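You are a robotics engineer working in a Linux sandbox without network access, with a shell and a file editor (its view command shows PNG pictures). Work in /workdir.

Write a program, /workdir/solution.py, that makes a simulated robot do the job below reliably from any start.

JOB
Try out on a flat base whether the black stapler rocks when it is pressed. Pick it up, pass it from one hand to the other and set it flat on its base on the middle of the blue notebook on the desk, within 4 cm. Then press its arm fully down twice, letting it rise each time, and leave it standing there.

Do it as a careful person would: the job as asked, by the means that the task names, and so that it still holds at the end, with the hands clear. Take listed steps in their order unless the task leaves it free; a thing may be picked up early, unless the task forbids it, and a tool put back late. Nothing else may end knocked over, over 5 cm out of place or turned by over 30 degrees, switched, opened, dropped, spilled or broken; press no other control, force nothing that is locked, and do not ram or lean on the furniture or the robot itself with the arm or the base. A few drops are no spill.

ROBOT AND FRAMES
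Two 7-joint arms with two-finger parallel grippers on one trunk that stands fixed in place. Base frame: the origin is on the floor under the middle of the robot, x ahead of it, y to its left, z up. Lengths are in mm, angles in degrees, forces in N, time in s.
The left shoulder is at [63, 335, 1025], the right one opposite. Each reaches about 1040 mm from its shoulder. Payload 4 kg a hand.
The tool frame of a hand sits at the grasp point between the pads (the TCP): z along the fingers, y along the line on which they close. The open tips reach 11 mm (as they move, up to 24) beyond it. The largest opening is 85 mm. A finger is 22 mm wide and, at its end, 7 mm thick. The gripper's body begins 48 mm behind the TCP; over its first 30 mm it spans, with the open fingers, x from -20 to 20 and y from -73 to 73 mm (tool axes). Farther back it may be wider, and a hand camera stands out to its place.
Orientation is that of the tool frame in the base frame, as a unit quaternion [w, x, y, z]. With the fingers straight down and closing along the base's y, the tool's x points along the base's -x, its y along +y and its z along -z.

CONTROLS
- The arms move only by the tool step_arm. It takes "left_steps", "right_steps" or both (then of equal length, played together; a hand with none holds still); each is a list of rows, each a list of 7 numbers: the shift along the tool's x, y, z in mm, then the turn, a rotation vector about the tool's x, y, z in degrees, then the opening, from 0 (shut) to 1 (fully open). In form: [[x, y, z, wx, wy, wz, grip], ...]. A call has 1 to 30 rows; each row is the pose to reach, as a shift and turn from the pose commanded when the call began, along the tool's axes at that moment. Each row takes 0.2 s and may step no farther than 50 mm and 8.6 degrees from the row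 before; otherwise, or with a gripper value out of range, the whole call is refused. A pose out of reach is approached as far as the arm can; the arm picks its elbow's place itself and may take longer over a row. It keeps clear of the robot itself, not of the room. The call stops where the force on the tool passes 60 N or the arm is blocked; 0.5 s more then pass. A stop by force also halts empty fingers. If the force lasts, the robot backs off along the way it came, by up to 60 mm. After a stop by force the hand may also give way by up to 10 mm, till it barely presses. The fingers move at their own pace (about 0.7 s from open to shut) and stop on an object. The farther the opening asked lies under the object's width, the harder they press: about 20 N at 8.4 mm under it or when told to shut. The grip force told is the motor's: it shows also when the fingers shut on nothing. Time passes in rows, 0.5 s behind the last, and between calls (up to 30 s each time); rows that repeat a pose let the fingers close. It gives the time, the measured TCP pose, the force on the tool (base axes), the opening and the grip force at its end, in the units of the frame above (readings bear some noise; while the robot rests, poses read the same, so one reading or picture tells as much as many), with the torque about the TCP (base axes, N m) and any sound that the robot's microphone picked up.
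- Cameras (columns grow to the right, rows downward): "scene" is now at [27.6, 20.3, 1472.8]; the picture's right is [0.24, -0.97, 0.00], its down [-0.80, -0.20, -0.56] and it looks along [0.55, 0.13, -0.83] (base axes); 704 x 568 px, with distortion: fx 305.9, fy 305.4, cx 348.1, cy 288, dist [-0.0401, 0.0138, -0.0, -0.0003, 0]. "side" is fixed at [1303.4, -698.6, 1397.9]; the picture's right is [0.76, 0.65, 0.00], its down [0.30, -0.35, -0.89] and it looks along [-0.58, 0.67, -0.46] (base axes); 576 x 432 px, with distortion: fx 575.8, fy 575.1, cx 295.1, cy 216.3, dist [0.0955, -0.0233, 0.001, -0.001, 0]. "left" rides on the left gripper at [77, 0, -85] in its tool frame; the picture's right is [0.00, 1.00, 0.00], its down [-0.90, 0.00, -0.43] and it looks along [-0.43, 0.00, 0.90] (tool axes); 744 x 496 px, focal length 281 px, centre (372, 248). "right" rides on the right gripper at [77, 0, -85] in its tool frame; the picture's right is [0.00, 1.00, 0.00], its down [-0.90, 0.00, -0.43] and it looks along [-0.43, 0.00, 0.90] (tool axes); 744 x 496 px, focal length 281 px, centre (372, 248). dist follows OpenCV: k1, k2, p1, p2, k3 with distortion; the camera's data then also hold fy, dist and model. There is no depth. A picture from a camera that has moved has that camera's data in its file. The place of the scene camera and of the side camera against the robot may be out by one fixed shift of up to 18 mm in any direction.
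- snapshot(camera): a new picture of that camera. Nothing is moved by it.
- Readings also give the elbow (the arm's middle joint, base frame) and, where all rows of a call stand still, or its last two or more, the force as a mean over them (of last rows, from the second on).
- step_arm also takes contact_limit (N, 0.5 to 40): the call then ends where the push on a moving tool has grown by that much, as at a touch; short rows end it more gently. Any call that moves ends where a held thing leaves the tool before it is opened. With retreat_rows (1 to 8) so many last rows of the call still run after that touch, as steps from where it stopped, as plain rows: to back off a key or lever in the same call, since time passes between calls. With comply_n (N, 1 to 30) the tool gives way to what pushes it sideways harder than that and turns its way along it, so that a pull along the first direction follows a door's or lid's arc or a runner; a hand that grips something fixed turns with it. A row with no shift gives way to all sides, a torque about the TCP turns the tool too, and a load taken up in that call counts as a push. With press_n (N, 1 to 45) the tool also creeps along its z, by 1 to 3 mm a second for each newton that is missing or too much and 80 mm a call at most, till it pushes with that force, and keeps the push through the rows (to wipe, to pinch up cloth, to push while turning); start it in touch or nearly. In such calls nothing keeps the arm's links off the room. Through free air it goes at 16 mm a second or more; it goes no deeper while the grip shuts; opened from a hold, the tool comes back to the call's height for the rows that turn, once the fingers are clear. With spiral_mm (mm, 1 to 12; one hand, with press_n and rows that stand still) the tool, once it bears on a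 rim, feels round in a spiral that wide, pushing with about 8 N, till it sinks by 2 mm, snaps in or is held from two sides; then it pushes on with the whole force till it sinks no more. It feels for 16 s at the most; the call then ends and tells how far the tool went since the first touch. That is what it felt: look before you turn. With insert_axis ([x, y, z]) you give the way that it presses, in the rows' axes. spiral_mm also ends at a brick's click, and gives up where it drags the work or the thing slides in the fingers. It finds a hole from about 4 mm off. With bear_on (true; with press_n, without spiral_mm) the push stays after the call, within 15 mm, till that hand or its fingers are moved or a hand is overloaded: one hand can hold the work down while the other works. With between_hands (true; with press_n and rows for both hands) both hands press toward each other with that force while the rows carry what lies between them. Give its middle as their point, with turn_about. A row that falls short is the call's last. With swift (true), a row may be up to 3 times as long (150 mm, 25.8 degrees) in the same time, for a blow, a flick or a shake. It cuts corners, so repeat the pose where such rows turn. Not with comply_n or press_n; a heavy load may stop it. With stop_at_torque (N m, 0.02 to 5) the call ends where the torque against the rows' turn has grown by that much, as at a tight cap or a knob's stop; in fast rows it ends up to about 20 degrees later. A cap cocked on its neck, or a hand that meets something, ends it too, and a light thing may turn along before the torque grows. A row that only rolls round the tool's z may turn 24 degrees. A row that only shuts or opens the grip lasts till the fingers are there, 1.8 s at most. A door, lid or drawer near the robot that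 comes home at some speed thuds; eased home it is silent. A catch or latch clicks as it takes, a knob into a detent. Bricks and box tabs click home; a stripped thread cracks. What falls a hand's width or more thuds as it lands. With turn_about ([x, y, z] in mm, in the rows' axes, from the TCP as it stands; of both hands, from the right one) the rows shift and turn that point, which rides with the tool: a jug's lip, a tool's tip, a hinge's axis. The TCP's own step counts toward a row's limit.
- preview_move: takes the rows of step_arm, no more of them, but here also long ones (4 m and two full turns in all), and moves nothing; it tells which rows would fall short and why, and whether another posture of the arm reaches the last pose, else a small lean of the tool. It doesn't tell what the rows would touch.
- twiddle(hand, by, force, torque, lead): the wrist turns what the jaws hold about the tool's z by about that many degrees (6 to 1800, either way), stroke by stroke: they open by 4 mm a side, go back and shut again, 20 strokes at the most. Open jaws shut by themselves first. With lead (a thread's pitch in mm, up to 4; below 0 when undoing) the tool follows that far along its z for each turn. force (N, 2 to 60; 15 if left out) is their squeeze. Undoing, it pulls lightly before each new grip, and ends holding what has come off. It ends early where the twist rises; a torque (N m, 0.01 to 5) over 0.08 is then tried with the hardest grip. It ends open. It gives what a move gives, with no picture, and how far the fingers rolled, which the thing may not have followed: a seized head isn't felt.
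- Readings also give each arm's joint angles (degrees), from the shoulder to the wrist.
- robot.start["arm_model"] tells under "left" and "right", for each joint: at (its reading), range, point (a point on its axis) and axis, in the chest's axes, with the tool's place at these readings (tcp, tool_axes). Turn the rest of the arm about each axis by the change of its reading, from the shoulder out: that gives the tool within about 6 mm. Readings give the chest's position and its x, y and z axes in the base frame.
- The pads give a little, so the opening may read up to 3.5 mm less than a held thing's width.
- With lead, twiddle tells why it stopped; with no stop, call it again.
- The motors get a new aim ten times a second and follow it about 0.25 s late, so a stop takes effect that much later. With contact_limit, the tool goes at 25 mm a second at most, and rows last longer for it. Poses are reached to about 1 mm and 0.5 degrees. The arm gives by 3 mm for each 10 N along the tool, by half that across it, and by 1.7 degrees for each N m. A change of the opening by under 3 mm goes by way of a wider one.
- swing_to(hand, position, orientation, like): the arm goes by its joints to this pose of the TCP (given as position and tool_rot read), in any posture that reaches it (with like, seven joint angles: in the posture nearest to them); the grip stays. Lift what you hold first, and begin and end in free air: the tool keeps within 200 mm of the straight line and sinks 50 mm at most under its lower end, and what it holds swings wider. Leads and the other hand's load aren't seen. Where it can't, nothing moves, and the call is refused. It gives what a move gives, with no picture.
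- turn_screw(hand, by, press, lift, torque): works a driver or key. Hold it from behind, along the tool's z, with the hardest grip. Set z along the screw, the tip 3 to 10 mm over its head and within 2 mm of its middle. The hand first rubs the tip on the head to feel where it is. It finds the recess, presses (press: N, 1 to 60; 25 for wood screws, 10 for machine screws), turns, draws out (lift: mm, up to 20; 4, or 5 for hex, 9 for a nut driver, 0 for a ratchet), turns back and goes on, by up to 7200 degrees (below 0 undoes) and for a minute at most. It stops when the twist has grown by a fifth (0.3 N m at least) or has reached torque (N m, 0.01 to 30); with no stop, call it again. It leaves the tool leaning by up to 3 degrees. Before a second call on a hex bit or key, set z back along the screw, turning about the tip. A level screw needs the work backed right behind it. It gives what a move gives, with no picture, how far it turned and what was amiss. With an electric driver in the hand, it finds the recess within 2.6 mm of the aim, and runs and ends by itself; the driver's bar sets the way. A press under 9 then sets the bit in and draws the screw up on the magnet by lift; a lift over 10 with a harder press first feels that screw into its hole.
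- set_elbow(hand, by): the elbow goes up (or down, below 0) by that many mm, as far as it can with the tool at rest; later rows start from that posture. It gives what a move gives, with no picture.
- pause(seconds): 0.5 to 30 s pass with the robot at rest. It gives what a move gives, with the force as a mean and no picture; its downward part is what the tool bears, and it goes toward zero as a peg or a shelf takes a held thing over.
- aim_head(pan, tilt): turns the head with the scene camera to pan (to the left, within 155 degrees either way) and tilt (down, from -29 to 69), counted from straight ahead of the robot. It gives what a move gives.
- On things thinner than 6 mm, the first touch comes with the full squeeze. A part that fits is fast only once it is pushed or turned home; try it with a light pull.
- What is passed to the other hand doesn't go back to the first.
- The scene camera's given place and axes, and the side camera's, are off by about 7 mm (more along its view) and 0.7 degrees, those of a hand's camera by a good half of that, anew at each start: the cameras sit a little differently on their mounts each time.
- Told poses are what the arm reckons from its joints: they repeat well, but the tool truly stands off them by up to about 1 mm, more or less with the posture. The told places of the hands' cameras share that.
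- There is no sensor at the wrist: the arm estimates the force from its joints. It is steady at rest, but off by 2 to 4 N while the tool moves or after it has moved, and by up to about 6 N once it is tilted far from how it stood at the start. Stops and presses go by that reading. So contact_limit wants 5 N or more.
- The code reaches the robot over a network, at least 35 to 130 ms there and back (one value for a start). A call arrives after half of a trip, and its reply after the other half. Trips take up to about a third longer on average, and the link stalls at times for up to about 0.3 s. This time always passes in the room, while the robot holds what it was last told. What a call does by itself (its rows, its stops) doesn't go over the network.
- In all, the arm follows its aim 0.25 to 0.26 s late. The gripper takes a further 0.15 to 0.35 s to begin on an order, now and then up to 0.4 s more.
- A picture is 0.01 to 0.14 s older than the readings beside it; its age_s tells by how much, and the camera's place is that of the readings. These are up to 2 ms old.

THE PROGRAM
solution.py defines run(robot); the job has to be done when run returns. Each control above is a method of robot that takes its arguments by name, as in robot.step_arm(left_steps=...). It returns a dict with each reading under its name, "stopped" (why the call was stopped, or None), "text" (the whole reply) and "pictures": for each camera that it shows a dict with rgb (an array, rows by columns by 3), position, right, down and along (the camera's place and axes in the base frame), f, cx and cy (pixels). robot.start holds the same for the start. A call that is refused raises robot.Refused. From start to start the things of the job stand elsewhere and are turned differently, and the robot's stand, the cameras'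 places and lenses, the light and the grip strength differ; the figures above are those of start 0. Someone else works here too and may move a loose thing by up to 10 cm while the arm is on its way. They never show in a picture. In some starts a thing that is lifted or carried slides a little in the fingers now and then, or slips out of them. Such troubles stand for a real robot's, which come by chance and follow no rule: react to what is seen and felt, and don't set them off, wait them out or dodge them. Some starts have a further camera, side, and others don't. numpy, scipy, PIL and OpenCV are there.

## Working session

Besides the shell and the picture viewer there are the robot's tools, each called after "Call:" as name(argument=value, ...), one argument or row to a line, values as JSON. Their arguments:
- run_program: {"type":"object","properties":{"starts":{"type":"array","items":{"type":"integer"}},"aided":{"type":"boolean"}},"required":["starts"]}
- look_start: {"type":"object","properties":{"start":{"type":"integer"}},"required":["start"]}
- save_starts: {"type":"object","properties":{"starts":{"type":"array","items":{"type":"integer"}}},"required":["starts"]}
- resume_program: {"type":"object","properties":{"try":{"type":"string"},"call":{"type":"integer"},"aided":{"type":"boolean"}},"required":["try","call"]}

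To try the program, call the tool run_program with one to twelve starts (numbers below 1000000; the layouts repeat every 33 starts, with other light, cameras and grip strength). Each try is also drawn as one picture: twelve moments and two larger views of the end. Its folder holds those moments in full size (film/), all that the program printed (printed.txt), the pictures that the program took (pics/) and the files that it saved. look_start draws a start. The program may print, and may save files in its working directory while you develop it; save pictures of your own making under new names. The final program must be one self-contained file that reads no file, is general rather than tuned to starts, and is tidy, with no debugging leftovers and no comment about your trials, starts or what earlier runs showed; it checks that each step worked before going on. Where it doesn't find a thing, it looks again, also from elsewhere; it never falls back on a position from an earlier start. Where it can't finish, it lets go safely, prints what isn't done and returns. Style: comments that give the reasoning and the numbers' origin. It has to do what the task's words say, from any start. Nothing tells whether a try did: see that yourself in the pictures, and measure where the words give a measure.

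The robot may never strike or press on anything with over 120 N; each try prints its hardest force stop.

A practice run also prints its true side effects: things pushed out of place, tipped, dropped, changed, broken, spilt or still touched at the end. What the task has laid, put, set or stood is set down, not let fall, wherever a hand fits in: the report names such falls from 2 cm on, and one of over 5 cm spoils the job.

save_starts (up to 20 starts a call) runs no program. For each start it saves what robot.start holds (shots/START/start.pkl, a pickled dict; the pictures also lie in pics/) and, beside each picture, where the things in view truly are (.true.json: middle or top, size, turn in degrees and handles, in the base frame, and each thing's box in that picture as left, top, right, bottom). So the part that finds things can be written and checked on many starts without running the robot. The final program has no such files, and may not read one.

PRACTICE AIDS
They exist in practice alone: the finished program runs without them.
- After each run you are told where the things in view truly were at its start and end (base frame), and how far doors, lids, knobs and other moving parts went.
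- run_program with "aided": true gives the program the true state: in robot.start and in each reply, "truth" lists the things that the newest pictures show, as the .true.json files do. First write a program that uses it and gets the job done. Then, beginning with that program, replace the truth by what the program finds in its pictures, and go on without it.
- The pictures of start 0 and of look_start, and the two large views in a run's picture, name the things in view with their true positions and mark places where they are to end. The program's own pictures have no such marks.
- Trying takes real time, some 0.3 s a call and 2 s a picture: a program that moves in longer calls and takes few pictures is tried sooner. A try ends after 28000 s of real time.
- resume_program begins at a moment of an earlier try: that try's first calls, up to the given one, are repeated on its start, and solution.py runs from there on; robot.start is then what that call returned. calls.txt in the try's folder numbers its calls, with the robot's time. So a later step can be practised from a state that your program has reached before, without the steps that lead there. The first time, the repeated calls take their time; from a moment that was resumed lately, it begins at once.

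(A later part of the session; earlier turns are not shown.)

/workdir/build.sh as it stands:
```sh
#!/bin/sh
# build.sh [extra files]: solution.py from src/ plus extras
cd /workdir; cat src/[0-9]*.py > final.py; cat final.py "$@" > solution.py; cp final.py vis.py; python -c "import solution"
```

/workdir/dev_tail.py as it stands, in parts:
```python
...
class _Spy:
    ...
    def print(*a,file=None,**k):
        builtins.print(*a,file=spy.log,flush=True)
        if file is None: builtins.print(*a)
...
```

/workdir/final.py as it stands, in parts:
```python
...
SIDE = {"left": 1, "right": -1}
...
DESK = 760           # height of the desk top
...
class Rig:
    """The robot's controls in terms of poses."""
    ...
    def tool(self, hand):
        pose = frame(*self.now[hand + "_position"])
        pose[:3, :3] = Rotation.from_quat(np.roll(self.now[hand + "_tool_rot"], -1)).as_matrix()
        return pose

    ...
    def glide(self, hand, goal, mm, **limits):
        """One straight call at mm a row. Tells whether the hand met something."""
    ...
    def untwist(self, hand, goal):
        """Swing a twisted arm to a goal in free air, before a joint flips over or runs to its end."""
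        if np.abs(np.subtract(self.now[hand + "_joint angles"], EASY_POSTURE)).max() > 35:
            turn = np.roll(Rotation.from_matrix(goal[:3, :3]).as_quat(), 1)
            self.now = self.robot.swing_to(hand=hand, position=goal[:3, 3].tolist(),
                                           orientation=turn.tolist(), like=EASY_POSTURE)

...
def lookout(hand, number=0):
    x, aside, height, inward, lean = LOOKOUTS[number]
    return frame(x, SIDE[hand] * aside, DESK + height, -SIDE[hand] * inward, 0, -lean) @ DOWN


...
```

```bash
cd /workdir && python3 - <<'E'
import pickle,glob,numpy as np
rows=[]
for f in glob.glob('shots/*/start.pkl'):
    n=int(f.split('/')[1]); s=pickle.load(open(f,'rb'))
    rows.append((n%33,n,np.round(s['left_position']).astype(int).tolist(),np.round(s['left_joint angles']).astype(int).tolist(),np.round(s['right_position']).astype(int).tolist(),np.round(s['right_joint angles']).astype(int).tolist(),round(s['chest position'][2])))
for r in sorted(rows): print(*r)
E
for d in runs/*_start130 runs/*_start229; do echo $d; head -6 $d/log.txt 2>/dev/null | cut -c1-170; done
```

```text
0 0 [482, 394, 999] [32, 26, 60, 94, -24, 74, -147] [376, -15, 1027] [43, 20, -3, 86, 1, 74, 134] 1025
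1 1 [412, 355, 1107] [111, -30, 80, 91, 30, 94, 150] [375, -32, 1020] [39, 19, -5, 89, 2, 73, 135] 1025
2 2 [287, 595, 1076] [-52, 6, -3, 95, 0, 79, -131] [504, -205, 1044] [-16, 30, -52, 79, 23, 82, 144] 1025
3 3 [436, 147, 1081] [0, 18, -37, 82, 11, 83, 144] [513, -180, 1004] [-10, 32, -47, 81, 24, 77, 142] 1025
4 4 [435, 150, 1068] [-1, 18, -37, 84, 11, 81, 144] [430, -164, 1079] [-8, 18, -43, 84, 12, 83, 144] 1025
5 5 [527, 339, 1004] [-38, 38, -65, 83, 34, 81, 152] [525, -140, 1010] [-1, 33, -40, 75, 21, 79, 141] 1025
6 6 [454, 299, 1035] [-42, 27, -70, 92, 26, 79, 149] [506, -199, 1040] [-14, 30, -51, 79, 23, 82, 144] 1025
7 7 [488, 239, 1007] [-17, 25, -42, 89, 18, 73, 152] [513, -181, 1003] [-10, 32, -48, 81, 24, 77, 141] 1025
8 8 [476, 261, 1034] [-35, 35, -76, 88, 34, 84, 138] [508, -192, 1046] [-12, 30, -48, 77, 22, 83, 144] 1025
9 9 [448, 104, 1031] [8, 24, -33, 84, 13, 77, 138] [468, -278, 1014] [-40, 40, -83, 92, 40, 84, 134] 1025
10 10 [406, 216, 1100] [-38, 27, -86, 88, 26, 90, 133] [508, -194, 1044] [-11, 29, -47, 78, 21, 82, 145] 1025
11 11 [527, 341, 999] [37, 33, 64, 87, -30, 79, -151] [523, -147, 1033] [-1, 32, -40, 73, 20, 82, 143] 1025
12 12 [490, 449, 1026] [19, 25, 53, 87, -20, 78, -145] [376, -17, 1098] [46, 18, 2, 75, -1, 87, 136] 1025
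13 13 [418, 192, 1077] [-4, 12, -32, 89, 7, 81, 152] [501, -208, 1037] [-18, 30, -55, 81, 25, 82, 143] 1025
14 14 [533, 303, 1003] [-26, 32, -48, 82, 24, 76, 156] [483, -250, 1030] [-31, 33, -70, 87, 31, 82, 140] 1025
14 47 [436, 146, 1046] [-4, 21, -43, 87, 14, 78, 140] [510, -265, 1017] [-25, 31, -54, 84, 25, 78, 150] 1025
15 15 [528, 339, 998] [37, 34, 64, 87, -30, 78, -151] [446, -111, 1086] [13, 20, -25, 77, 8, 85, 143] 1025
16 16 [542, 373, 1002] [29, 34, 59, 82, -29, 80, -150] [446, -112, 1062] [6, 22, -34, 80, 12, 82, 139] 1025
17 17 [410, 208, 1101] [-2, 9, -25, 87, 4, 84, 157] [534, -101, 1021] [9, 34, -31, 68, 17, 82, 142] 1025
18 18 [500, 379, 1072] [32, 24, 59, 81, -21, 86, -153] [454, -74, 1048] [22, 24, -18, 77, 7, 80, 141] 1025
19 19 [490, 235, 1058] [-5, 20, -25, 82, 8, 80, 160] [433, -155, 1077] [-5, 18, -42, 84, 12, 83, 143] 1025
20 20 [351, 704, 1044] [-36, 24, 25, 78, -10, 80, -119] [452, -85, 1058] [18, 23, -22, 77, 8, 82, 141] 1025
20 53 [484, 247, 1007] [-10, 22, -30, 90, 11, 71, 158] [436, -146, 1057] [0, 19, -37, 86, 11, 79, 143] 1025
21 21 [428, 167, 1086] [0, 15, -32, 84, 8, 83, 148] [424, -179, 1071] [-13, 17, -48, 88, 13, 81, 145] 1025
22 22 [464, 412, 1041] [13, 16, 33, 91, -9, 76, -159] [376, -19, 1064] [42, 18, -3, 81, 1, 81, 135] 1025
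23 23 [510, 188, 1042] [-11, 30, -48, 77, 22, 82, 144] [497, -221, 1035] [-23, 32, -63, 82, 29, 82, 140] 1025
24 24 [455, 462, 1050] [5, 16, 31, 89, -8, 77, -153] [374, -39, 1035] [38, 18, -7, 88, 2, 75, 135] 1025
25 25 [447, 106, 1077] [13, 21, -25, 77, 9, 84, 142] [480, -256, 1008] [-32, 34, -70, 90, 33, 79, 139] 1025
26 26 [483, 250, 1053] [-5, 18, -22, 84, 7, 78, 163] [494, -226, 1026] [-25, 33, -65, 84, 30, 81, 140] 1025
27 27 [437, 144, 1066] [-2, 20, -41, 84, 13, 81, 142] [484, -246, 1060] [-28, 29, -64, 82, 26, 85, 145] 1025
28 28 [454, 299, 1029] [-45, 32, -78, 93, 32, 81, 143] [429, -164, 1101] [-10, 18, -48, 81, 13, 87, 143] 1025
29 29 [478, 257, 1011] [-20, 23, -42, 91, 16, 72, 155] [434, -152, 1102] [0, 17, -35, 79, 10, 87, 145] 1025
30 30 [431, 159, 1054] [-14, 22, -55, 87, 18, 80, 137] [439, -137, 1048] [0, 20, -38, 86, 13, 78, 141] 1025
31 31 [449, 100, 1062] [14, 22, -25, 79, 9, 82, 141] [478, -260, 1059] [-35, 34, -77, 84, 33, 88, 139] 1025
31 427 [449, 100, 1030] [13, 23, -26, 83, 10, 76, 140] [464, -284, 1019] [-42, 39, -85, 92, 40, 84, 134] 1025
32 32 [534, 101, 1021] [9, 35, -32, 68, 18, 82, 141] [533, -339, 1016] [33, 31, 56, 83, -26, 80, -156] 1025
runs/012_start130
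1 step_ l 430 250 1060 180 0 0 | F 1 2 0 w 85.3 | j -14 12 -31 92 6 77 161 | e 141 356 1437  
3 step_ r 430 -250 1060 180 0 0 | F 0 2 -1 w 85.3 | j 67 18 74 95 -17 80 -172 | e 122 -210 1423  
11 swing l 470 260 1099 -12 0 -38 | F 0 0 -2 w 85.3 | j 0 -10 -5 118 -8 34 11 | e -14 336 1439  
21 swing r 470 -260 1100 12 0 -38 | F -1 -2 -1 w 85.3 | j 5 -10 -2 118 -6 35 8 | e -13 -342 1439  
== survey
22 step_ l 470 260 1101 -12 0 -38 | F 1 1 -4 w 85.3 | j 0 -10 -6 117 -7 35 10 | e -13 336 1439  
runs/018_start229
2 step_ l 429 250 1061 180 0 0 | F 2 0 2 w 85.1 | j -22 14 -43 92 10 78 158 | e 146 373 1435  
3 step_ r 430 -250 1060 180 0 0 | F 0 -1 -1 w 85.1 | j -41 31 -85 92 32 86 134 | e 215 -478 1387  
11 swing l 470 260 1100 -12 0 -38 | F 0 -4 -1 w 85.1 | j 0 -10 -6 118 -8 35 11 | e -14 336 1439  
18 swing r 469 -260 1100 12 0 -38 | F -2 0 0 w 85.1 | j 1 -10 -5 118 -8 35 10 | e -14 -337 1439  
== survey
20 step_ l 469 260 1101 -12 0 -38 | F -2 -2 0 w 85.1 | j 0 -10 -6 118 -8 35 11 | e -15 336 1439  
```

```bash
cd /workdir && cp -r src src_v028 && cp final.py final_v028.py
cat > probe_swing.py <<'E'

def run(robot):
    rig=Rig(robot); I=lambda v:[int(round(x)) for x in v]
    for hand in SIDE:
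        pose=rig.tool(hand); pose[:3,3]=430,SIDE[hand]*250,DESK+300
        rig.glide(hand,pose,35)
    for hand in SIDE:
        print(hand,I(rig.now[hand+'_joint angles']),I(rig.now[hand+'_elbow']))
        for n in (0,0,0,1,2):
            try:
                t=rig.now['time']; rig.untwist(hand,lookout(hand,n)); print('  ok',n,I(rig.now[hand+'_joint angles']),'%.1f s'%(rig.now['time']-t)); break
            except robot.Refused as e: print('  refused',n,e)
E
./build.sh probe_swing.py
```

```text
(no output)
```

Call:
run_program(
  starts=[427,9,31,25],
  aided=true,
)

```text
start 427: the program ran to its end; ended at 18 s after 5 calls; force stops 0; side effects: none; picture: runs/030_start427/film.png
truly, at the start (base frame, mm): stapler middle [754.0, 2.0, 776.0], turned -166.0 degrees; notebook middle [822.0, -248.0, 766.0], turned 22.0 degrees; stapler arm middle [753.0, 2.0, 801.0], turned to -0.0 degrees (shut 0.0, open 9.0)
truly, at the end (base frame, mm): stapler middle [754.0, 2.0, 776.0], turned -166.0 degrees; notebook middle [822.0, -248.0, 766.0], turned 22.0 degrees; stapler arm middle [753.0, 2.0, 801.0], turned to -0.0 degrees (shut 0.0, open 9.0)
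truly, parts that move: stapler arm turns from 0 (shut) to 9 (open) degrees: -0 at the start, -0 to -0 on the way, -0 at the end
left [-7, 11, -23, 92, 4, 77, 163] [138, 345, 1438]
  ok 0 [2, -10, -4, 117, -7, 35, 10] 8.5 s
right [-41, 34, -88, 92, 34, 88, 131] [226, -489, 1378]
  refused 0 it found no way there; nothing moved
  ok 0 [0, -10, -6, 117, -8, 35, 11] 6.8 s

start 9: the program ran to its end; ended at 18 s after 4 calls; force stops 0; side effects: none; picture: runs/030_start9/film.png
truly, at the start (base frame, mm): stapler middle [597.0, -72.0, 776.0], turned 72.0 degrees; notebook middle [827.0, -154.0, 766.0], turned 94.0 degrees; stapler arm middle [597.0, -71.0, 801.0], turned to -0.0 degrees (shut 0.0, open 9.0)
truly, at the end (base frame, mm): stapler middle [597.0, -72.0, 776.0], turned 72.0 degrees; notebook middle [827.0, -154.0, 766.0], turned 94.0 degrees; stapler arm middle [597.0, -71.0, 801.0], turned to -0.0 degrees (shut 0.0, open 9.0)
truly, parts that move: stapler arm turns from 0 (shut) to 9 (open) degrees: -0 at the start, -0 to -0 on the way, -0 at the end
left [-13, 12, -31, 92, 7, 78, 161] [142, 356, 1437]
  ok 0 [0, -10, -6, 118, -8, 35, 10] 8.4 s
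right [-41, 34, -88, 92, 34, 88, 132] [224, -488, 1379]
  ok 0 [2, -10, -4, 118, -7, 34, 10] 6.8 s

start 31: the program ran to its end; ended at 18 s after 4 calls; force stops 0; side effects: none; picture: runs/030_start31/film.png
truly, at the start (base frame, mm): stapler middle [754.0, 2.0, 776.0], turned -166.0 degrees; notebook middle [822.0, -248.0, 766.0], turned 22.0 degrees; stapler arm middle [753.0, 2.0, 801.0], turned to -0.0 degrees (shut 0.0, open 9.0)
truly, at the end (base frame, mm): stapler middle [754.0, 2.0, 776.0], turned -166.0 degrees; notebook middle [822.0, -248.0, 766.0], turned 22.0 degrees; stapler arm middle [753.0, 2.0, 801.0], turned to -0.0 degrees (shut 0.0, open 9.0)
truly, parts that move: stapler arm turns from 0 (shut) to 9 (open) degrees: -0 at the start, -0 to -0 on the way, -0 at the end
left [-6, 11, -22, 92, 4, 77, 163] [138, 344, 1438]
  ok 0 [3, -10, -4, 118, -7, 34, 10] 8.5 s
right [-40, 29, -81, 92, 29, 84, 137] [204, -467, 1396]
  ok 0 [1, -10, -5, 118, -8, 35, 10] 7.1 s

start 25: the program ran to its end; ended at 19 s after 4 calls; force stops 0; side effects: none; picture: runs/030_start25/film.png
truly, at the start (base frame, mm): stapler middle [724.0, 27.0, 776.0], turned -10.0 degrees; notebook middle [696.0, -271.0, 766.0], turned -114.0 degrees; stapler arm middle [725.0, 27.0, 801.0], turned to -0.0 degrees (shut 0.0, open 9.0)
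truly, at the end (base frame, mm): stapler middle [724.0, 27.0, 776.0], turned -10.0 degrees; notebook middle [696.0, -271.0, 766.0], turned -114.0 degrees; stapler arm middle [725.0, 27.0, 801.0], turned to -0.0 degrees (shut 0.0, open 9.0)
truly, parts that move: stapler arm turns from 0 (shut) to 9 (open) degrees: -0 at the start, -0 to -0 on the way, -0 at the end
left [-6, 11, -22, 92, 4, 77, 164] [138, 344, 1438]
  ok 0 [3, -10, -4, 118, -7, 34, 10] 8.6 s
right [-40, 26, -77, 92, 26, 83, 141] [192, -452, 1405]
  ok 0 [1, -10, -6, 118, -8, 35, 11] 7.3 s
```

```bash
cd /workdir && ./build.sh && cmp solution.py final_v028.py && echo same && python3 -c "
s=[5313,7360,9144,12311,20465,33008,41886,50500,61823,70271,88820,99020]
print([x%33 for x in s])"
```

```text
same
[0, 1, 3, 2, 5, 8, 9, 10, 14, 14, 17, 20]
```

Call:
run_program(
  starts=[5313,7360,9144,12311,20465,33008,41886,50500,61823,70269,88820,99020],
)

```text
start 5313: the program ran to its end; ended at 158 s after 95 calls; force stops 0; side effects: none; picture: runs/031_start5313/film.png
truly, at the start (base frame, mm): stapler middle [727.0, 353.0, 776.0], turned 57.0 degrees; notebook middle [773.0, 1.0, 766.0], turned 106.0 degrees; stapler arm middle [728.0, 354.0, 801.0], turned to -0.0 degrees (shut 0.0, open 9.0)
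truly, at the end (base frame, mm): stapler middle [776.0, 7.0, 789.0], turned -121.0 degrees; notebook middle [773.0, 1.0, 766.0], turned 106.0 degrees; stapler arm middle [775.0, 5.0, 814.0], turned to -0.0 degrees (shut 0.0, open 9.0)
truly, parts that move: stapler arm turns from 0 (shut) to 9 (open) degrees: -0 at the start, -0 to 9 on the way, -0 at the end; front wheel turns from 0 (shut) to 360 (open) degrees: 0 at the start, 0 to 0 on the way, 0 at the end; rear wheel turns from 0 (shut) to 360 (open) degrees: 0 at the start, 0 to 0 on the way, 0 at the end
Done: the stapler stands 10 mm from the notebook's middle, and wasn't seen to rock when pressed.

start 7360: the program ran to its end; ended at 168 s after 101 calls; force stops 0; side effects: none; picture: runs/031_start7360/film.png
truly, at the start (base frame, mm): stapler middle [638.0, 358.0, 776.0], turned -41.0 degrees; notebook middle [694.0, -18.0, 766.0], turned 158.0 degrees; stapler arm middle [639.0, 357.0, 801.0], turned to -0.0 degrees (shut 0.0, open 9.0)
truly, at the end (base frame, mm): stapler middle [693.0, -14.0, 789.0], turned -120.0 degrees; notebook middle [694.0, -18.0, 766.0], turned 158.0 degrees; stapler arm middle [692.0, -15.0, 814.0], turned to -0.0 degrees (shut 0.0, open 9.0)
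truly, parts that move: stapler arm turns from 0 (shut) to 9 (open) degrees: -0 at the start, -0 to 9 on the way, -0 at the end; rear wheel turns from 0 (shut) to 360 (open) degrees: 0 at the start, 0 to 0 on the way, 0 at the end; front wheel turns from 0 (shut) to 360 (open) degrees: 0 at the start, 0 to 0 on the way, 0 at the end
Setback: the stapler is no longer where it was.
Done: the stapler stands 4 mm from the notebook's middle, and wasn't seen to rock when pressed.

start 9144: the program ran to its end; ended at 131 s after 86 calls; force stops 0; side effects: none; picture: runs/031_start9144/film.png
truly, at the start (base frame, mm): stapler middle [727.0, 124.0, 776.0], turned -60.0 degrees; notebook middle [714.0, -235.0, 766.0], turned -51.0 degrees; stapler arm middle [728.0, 123.0, 801.0], turned to -0.0 degrees (shut 0.0, open 9.0)
truly, at the end (base frame, mm): stapler middle [717.0, -234.0, 789.0], turned -134.0 degrees; notebook middle [714.0, -235.0, 766.0], turned -51.0 degrees; stapler arm middle [716.0, -235.0, 814.0], turned to -0.0 degrees (shut 0.0, open 9.0)
truly, parts that move: stapler arm turns from 0 (shut) to 9 (open) degrees: -0 at the start, -0 to 9 on the way, -0 at the end; front wheel turns from 0 (shut) to 360 (open) degrees: 0 at the start, 0 to 0 on the way, 0 at the end; rear wheel turns from 0 (shut) to 360 (open) degrees: 0 at the start, 0 to 0 on the way, 0 at the end
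Done: the stapler stands 3 mm from the notebook's middle, and wasn't seen to rock when pressed.

start 12311: the program ran to its end; ended at 231 s after 139 calls; force stops 0; side effects: none; picture: runs/031_start12311/film.png
truly, at the start (base frame, mm): stapler middle [801.0, 286.0, 776.0], turned -109.0 degrees; notebook middle [797.0, -351.0, 766.0], turned 53.0 degrees; stapler arm middle [801.0, 285.0, 801.0], turned to -0.0 degrees (shut 0.0, open 9.0)
truly, at the end (base frame, mm): stapler middle [802.0, -348.0, 789.0], turned 30.0 degrees; notebook middle [797.0, -351.0, 766.0], turned 53.0 degrees; stapler arm middle [803.0, -347.0, 814.0], turned to -0.0 degrees (shut 0.0, open 9.0)
truly, parts that move: stapler arm turns from 0 (shut) to 9 (open) degrees: -0 at the start, -0 to 9 on the way, -0 at the end; rear wheel turns from 0 (shut) to 360 (open) degrees: 0 at the start, 0 to 0 on the way, 0 at the end; front wheel turns from 0 (shut) to 360 (open) degrees: 0 at the start, 0 to 0 on the way, 0 at the end
Setback: the stapler slipped out of the fingers.
Setback: the stapler slipped out of the fingers.
Done: the stapler stands 6 mm from the notebook's middle, and wasn't seen to rock when pressed.

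start 20465: the program ran to its end; ended at 168 s after 101 calls; force stops 0; side effects: none; picture: runs/031_start20465/film.png
truly, at the start (base frame, mm): stapler middle [668.0, 156.0, 776.0], turned -159.0 degrees; notebook middle [834.0, -126.0, 766.0], turned 178.0 degrees; stapler arm middle [667.0, 155.0, 801.0], turned to -0.0 degrees (shut 0.0, open 9.0)
truly, at the end (base frame, mm): stapler middle [832.0, -124.0, 789.0], turned -130.0 degrees; notebook middle [834.0, -126.0, 766.0], turned 178.0 degrees; stapler arm middle [832.0, -125.0, 814.0], turned to -0.0 degrees (shut 0.0, open 9.0)
truly, parts that move: stapler arm turns from 0 (shut) to 9 (open) degrees: -0 at the start, -0 to 9 on the way, -0 at the end; front wheel turns from 0 (shut) to 360 (open) degrees: 0 at the start, 0 to 0 on the way, 0 at the end; rear wheel turns from 0 (shut) to 360 (open) degrees: 0 at the start, 0 to 0 on the way, 0 at the end; right hutch drawer slides from 0 (shut) to 150 (open) mm: 0 at the start, 0 to 0 on the way, 0 at the end; radio volume knob turns from 0 (shut) to 270 (open) degrees: 0 at the start, 0 to 0 on the way, 0 at the end; radio tuning knob turns from 0 (shut) to 270 (open) degrees: 0 at the start, 0 to 0 on the way, 0 at the end
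Setback: the stapler is no longer where it was.
Done: the stapler stands 5 mm from the notebook's middle, and wasn't seen to rock when pressed.

start 33008: the program ran to its end; ended at 177 s after 113 calls; force stops 0; side effects: none; picture: runs/031_start33008/film.png
truly, at the start (base frame, mm): stapler middle [545.0, 176.0, 776.0], turned 7.0 degrees; notebook middle [828.0, -157.0, 766.0], turned -93.0 degrees; stapler arm middle [546.0, 176.0, 801.0], turned to -0.0 degrees (shut 0.0, open 9.0); toy car middle [700.0, 290.0, 773.0], turned -70.0 degrees; rear wheel middle [693.0, 310.0, 766.0], turned to 0.0 degrees (shut 0.0, open 360.0); front wheel middle [707.0, 270.0, 766.0], turned to 0.0 degrees (shut 0.0, open 360.0); tumbler middle [730.0, -370.0, 806.0], turned -90.0 degrees; coin middle [700.0, 150.0, 761.0], turned -90.0 degrees; eraser middle [685.0, 60.0, 766.0], turned -60.0 degrees; pencil middle [760.0, -10.0, 764.0], turned -8.0 degrees; letter block middle [810.0, 250.0, 777.0], turned -102.0 degrees; baseball cap middle [791.0, 436.0, 811.0], turned -65.0 degrees; coin middle [780.0, 150.0, 761.0], turned -90.0 degrees; lid middle [830.0, -470.0, 970.0], turned -90.0 degrees; coin middle [790.0, 95.0, 761.0], turned -90.0 degrees; pen pot middle [870.0, -350.0, 809.0], turned -90.0 degrees
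truly, at the end (base frame, mm): stapler middle [829.0, -157.0, 789.0], turned 35.0 degrees; notebook middle [828.0, -157.0, 766.0], turned -93.0 degrees; stapler arm middle [830.0, -156.0, 814.0], turned to -0.0 degrees (shut 0.0, open 9.0); toy car middle [700.0, 290.0, 773.0], turned -70.0 degrees; rear wheel middle [693.0, 310.0, 766.0], turned to 0.0 degrees (shut 0.0, open 360.0); front wheel middle [707.0, 270.0, 766.0], turned to 0.0 degrees (shut 0.0, open 360.0); tumbler middle [730.0, -370.0, 806.0], turned -90.0 degrees; coin middle [700.0, 150.0, 761.0], turned -90.0 degrees; lid middle [830.0, -470.0, 970.0], turned -90.0 degrees; eraser middle [685.0, 60.0, 766.0], turned -60.0 degrees
truly, parts that move: stapler arm turns from 0 (shut) to 9 (open) degrees: -0 at the start, -0 to 9 on the way, -0 at the end; rear wheel turns from 0 (shut) to 360 (open) degrees: 0 at the start, 0 to 0 on the way, 0 at the end; front wheel turns from 0 (shut) to 360 (open) degrees: 0 at the start, 0 to 0 on the way, 0 at the end; right hutch drawer slides from 0 (shut) to 150 (open) mm: 0 at the start, 0 to 0 on the way, 0 at the end; radio volume knob turns from 0 (shut) to 270 (open) degrees: 0 at the start, 0 to 0 on the way, 0 at the end; radio tuning knob turns from 0 (shut) to 270 (open) degrees: 0 at the start, 0 to 0 on the way, 0 at the end
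Setback: the stapler slipped out of the fingers.
Done: the stapler stands 7 mm from the notebook's middle, and wasn't seen to rock when pressed.

start 41886: the program ran to its end; ended at 135 s after 86 calls; force stops 0; side effects: none; picture: runs/031_start41886/film.png
truly, at the start (base frame, mm): stapler middle [597.0, -72.0, 776.0], turned 72.0 degrees; notebook middle [827.0, -154.0, 766.0], turned 94.0 degrees; stapler arm middle [597.0, -71.0, 801.0], turned to -0.0 degrees (shut 0.0, open 9.0)
truly, at the end (base frame, mm): stapler middle [826.0, -150.0, 789.0], turned 50.0 degrees; notebook middle [827.0, -154.0, 766.0], turned 94.0 degrees; stapler arm middle [827.0, -149.0, 814.0], turned to -0.0 degrees (shut 0.0, open 9.0)
truly, parts that move: stapler arm turns from 0 (shut) to 9 (open) degrees: -0 at the start, -0 to 9 on the way, -0 at the end; front wheel turns from 0 (shut) to 360 (open) degrees: 0 at the start, 0 to 0 on the way, 0 at the end; rear wheel turns from 0 (shut) to 360 (open) degrees: 0 at the start, 0 to 0 on the way, 0 at the end; right hutch drawer slides from 0 (shut) to 150 (open) mm: 0 at the start, 0 to 0 on the way, 0 at the end; radio volume knob turns from 0 (shut) to 270 (open) degrees: 0 at the start, 0 to 0 on the way, 0 at the end
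Done: the stapler stands 2 mm from the notebook's middle, and wasn't seen to rock when pressed.

start 50500: the program ran to its end; ended at 135 s after 88 calls; force stops 0; side effects: none; picture: runs/031_start50500/film.png
truly, at the start (base frame, mm): stapler middle [734.0, 149.0, 776.0], turned -18.0 degrees; notebook middle [823.0, -121.0, 766.0], turned 88.0 degrees; stapler arm middle [735.0, 148.0, 801.0], turned to -0.0 degrees (shut 0.0, open 9.0); rear wheel middle [843.0, 310.0, 766.0], turned to 0.0 degrees (shut 0.0, open 360.0); toy car middle [850.0, 290.0, 773.0], turned -70.0 degrees
truly, at the end (base frame, mm): stapler middle [824.0, -115.0, 789.0], turned -120.0 degrees; notebook middle [823.0, -121.0, 766.0], turned 88.0 degrees; stapler arm middle [824.0, -117.0, 814.0], turned to -0.0 degrees (shut 0.0, open 9.0)
truly, parts that move: stapler arm turns from 0 (shut) to 9 (open) degrees: -0 at the start, -0 to 9 on the way, -0 at the end; rear wheel turns from 0 (shut) to 360 (open) degrees: 0 at the start, 0 to 0 on the way, 0 at the end; front wheel turns from 0 (shut) to 360 (open) degrees: 0 at the start, 0 to 0 on the way, 0 at the end; right hutch drawer slides from 0 (shut) to 150 (open) mm: 0 at the start, 0 to 0 on the way, 0 at the end
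Done: the stapler stands 9 mm from the notebook's middle, and wasn't seen to rock when pressed.

start 61823: the program ran to its end; ended at 140 s after 90 calls; force stops 0; side effects: none; picture: runs/031_start61823/film.png
truly, at the start (base frame, mm): stapler middle [727.0, 78.0, 776.0], turned 10.0 degrees; notebook middle [724.0, -105.0, 766.0], turned 87.0 degrees; stapler arm middle [728.0, 78.0, 801.0], turned to -0.0 degrees (shut 0.0, open 9.0)
truly, at the end (base frame, mm): stapler middle [726.0, -98.0, 789.0], turned -120.0 degrees; notebook middle [724.0, -105.0, 766.0], turned 87.0 degrees; stapler arm middle [725.0, -99.0, 814.0], turned to -0.0 degrees (shut 0.0, open 9.0)
truly, parts that move: stapler arm turns from 0 (shut) to 9 (open) degrees: -0 at the start, -0 to 9 on the way, -0 at the end; rear wheel turns from 0 (shut) to 360 (open) degrees: 0 at the start, 0 to 0 on the way, 0 at the end; front wheel turns from 0 (shut) to 360 (open) degrees: 0 at the start, 0 to 0 on the way, 0 at the end
Done: the stapler stands 7 mm from the notebook's middle, and wasn't seen to rock when pressed.

start 70269: the program ran to its end; ended at 156 s after 92 calls; force stops 0; side effects: none; picture: runs/031_start70269/film.png
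truly, at the start (base frame, mm): stapler middle [684.0, 328.0, 776.0], turned 82.0 degrees; notebook middle [726.0, -25.0, 766.0], turned 22.0 degrees; stapler arm middle [684.0, 329.0, 801.0], turned to -0.0 degrees (shut 0.0, open 9.0)
truly, at the end (base frame, mm): stapler middle [732.0, -22.0, 789.0], turned -120.0 degrees; notebook middle [726.0, -25.0, 766.0], turned 22.0 degrees; stapler arm middle [731.0, -23.0, 814.0], turned to -0.0 degrees (shut 0.0, open 9.0)
truly, parts that move: stapler arm turns from 0 (shut) to 9 (open) degrees: -0 at the start, -0 to 9 on the way, -0 at the end; front wheel turns from 0 (shut) to 360 (open) degrees: 0 at the start, 0 to 0 on the way, 0 at the end; rear wheel turns from 0 (shut) to 360 (open) degrees: 0 at the start, 0 to 0 on the way, 0 at the end
Done: the stapler stands 3 mm from the notebook's middle, and wasn't seen to rock when pressed.

start 88820: the program ran to its end; ended at 131 s after 87 calls; force stops 0; side effects: none; picture: runs/031_start88820/film.png
truly, at the start (base frame, mm): stapler middle [633.0, 160.0, 776.0], turned 48.0 degrees; notebook middle [702.0, -52.0, 766.0], turned 1.0 degrees; stapler arm middle [634.0, 161.0, 801.0], turned to -0.0 degrees (shut 0.0, open 9.0)
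truly, at the end (base frame, mm): stapler middle [708.0, -50.0, 789.0], turned 61.0 degrees; notebook middle [702.0, -52.0, 766.0], turned 2.0 degrees; stapler arm middle [709.0, -49.0, 814.0], turned to -0.0 degrees (shut 0.0, open 9.0)
truly, parts that move: stapler arm turns from 0 (shut) to 9 (open) degrees: -0 at the start, -0 to 9 on the way, -0 at the end; front wheel turns from 0 (shut) to 360 (open) degrees: 0 at the start, 0 to 0 on the way, 0 at the end; rear wheel turns from 0 (shut) to 360 (open) degrees: 0 at the start, 0 to 0 on the way, 0 at the end
Done: the stapler stands 3 mm from the notebook's middle, and wasn't seen to rock when pressed.

start 99020: the program ran to its end; ended at 175 s after 111 calls; force stops 0; side effects: none; picture: runs/031_start99020/film.png
truly, at the start (base frame, mm): stapler middle [847.0, 294.0, 776.0], turned -176.0 degrees; notebook middle [719.0, -217.0, 766.0], turned -163.0 degrees; stapler arm middle [846.0, 294.0, 801.0], turned to -0.0 degrees (shut 0.0, open 9.0)
truly, at the end (base frame, mm): stapler middle [720.0, -217.0, 789.0], turned 46.0 degrees; notebook middle [719.0, -217.0, 766.0], turned -163.0 degrees; stapler arm middle [721.0, -216.0, 814.0], turned to -0.0 degrees (shut 0.0, open 9.0)
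truly, parts that move: stapler arm turns from 0 (shut) to 9 (open) degrees: -0 at the start, -0 to 9 on the way, -0 at the end; front wheel turns from 0 (shut) to 360 (open) degrees: 0 at the start, 0 to 0 on the way, 0 at the end; rear wheel turns from 0 (shut) to 360 (open) degrees: 0 at the start, 0 to 0 on the way, 0 at the end
Setback: the stapler slipped out of the fingers.
Done: the stapler stands 4 mm from the notebook's middle, and wasn't seen to rock when pressed.
```

View /workdir/runs/031_start12311/film.png

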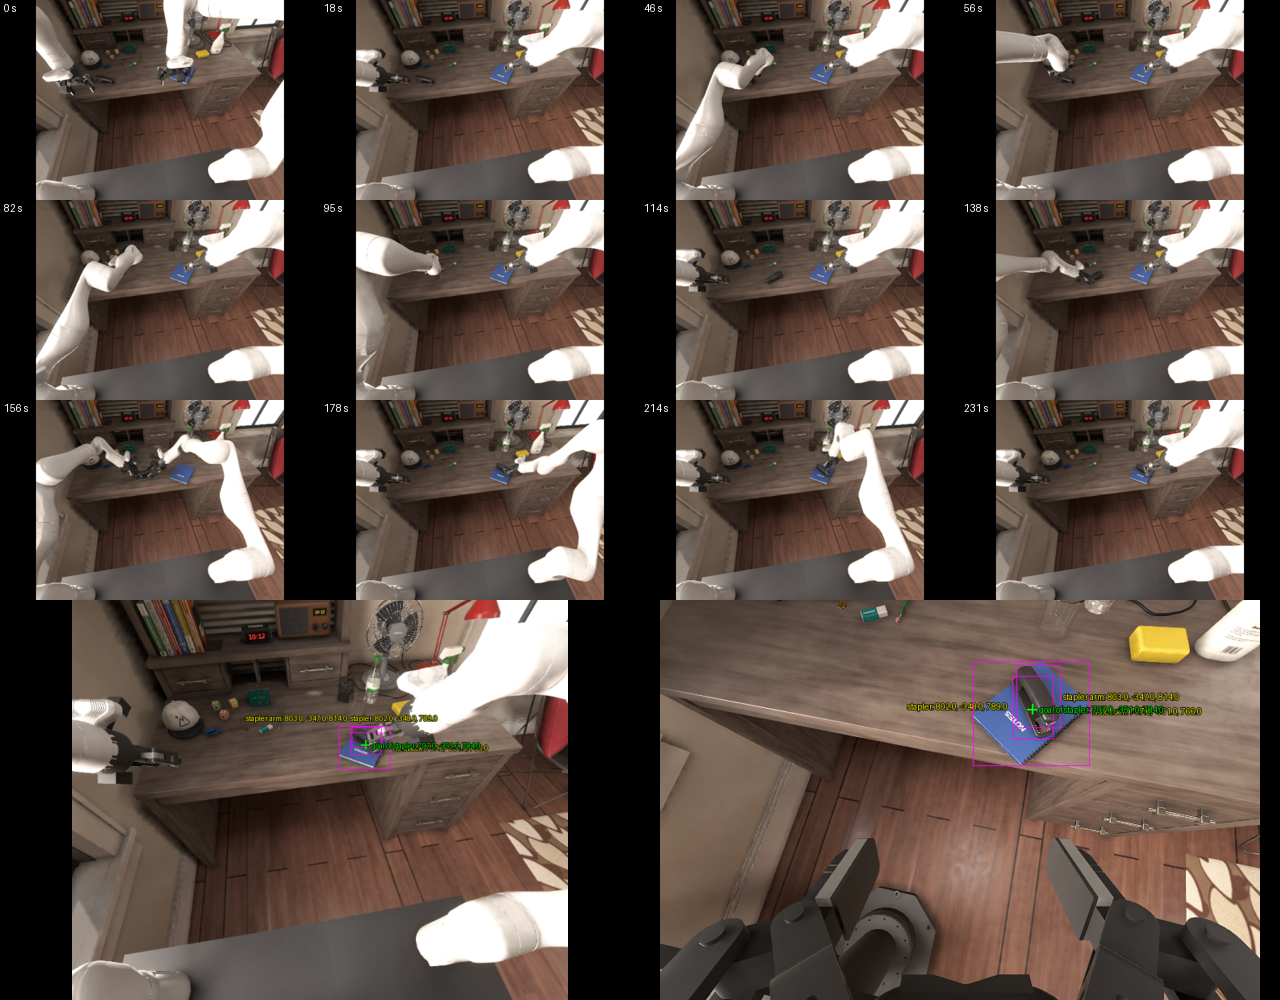

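```bash
cd /workdir && cmp solution.py final_v028.py && echo "solution.py is the tested clean file"; grep -H Setback runs/028_*/printed.txt runs/031_*/printed.txt | sed 's#runs/##;s#/printed.txt##'; echo; grep -l slipped runs/028_*/printed.txt runs/031_*/printed.txt | wc -l; cat runs/028_*/printed.txt runs/031_*/printed.txt | grep -c slipped; cat runs/028_*/printed.txt runs/031_*/printed.txt | grep -c "^Done"
```

```text
solution.py is the tested clean file
028_start418:Setback: the stapler slipped out of the fingers.
028_start419:Setback: the stapler is no longer where it was.
028_start422:Setback: the stapler is no longer where it was.
028_start425:Setback: the stapler has moved.
028_start426:Setback: the stapler slipped out of the fingers.
028_start427:Setback: it found no way there; nothing moved.
028_start429:Setback: the stapler slipped out of the fingers.
028_start429:Setback: the stapler slipped out of the fingers.
031_start12311:Setback: the stapler slipped out of the fingers.
031_start12311:Setback: the stapler slipped out of the fingers.
031_start20465:Setback: the stapler is no longer where it was.
031_start33008:Setback: the stapler slipped out of the fingers.
031_start7360:Setback: the stapler is no longer where it was.
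031_start99020:Setback: the stapler slipped out of the fingers.

6
8
24
```

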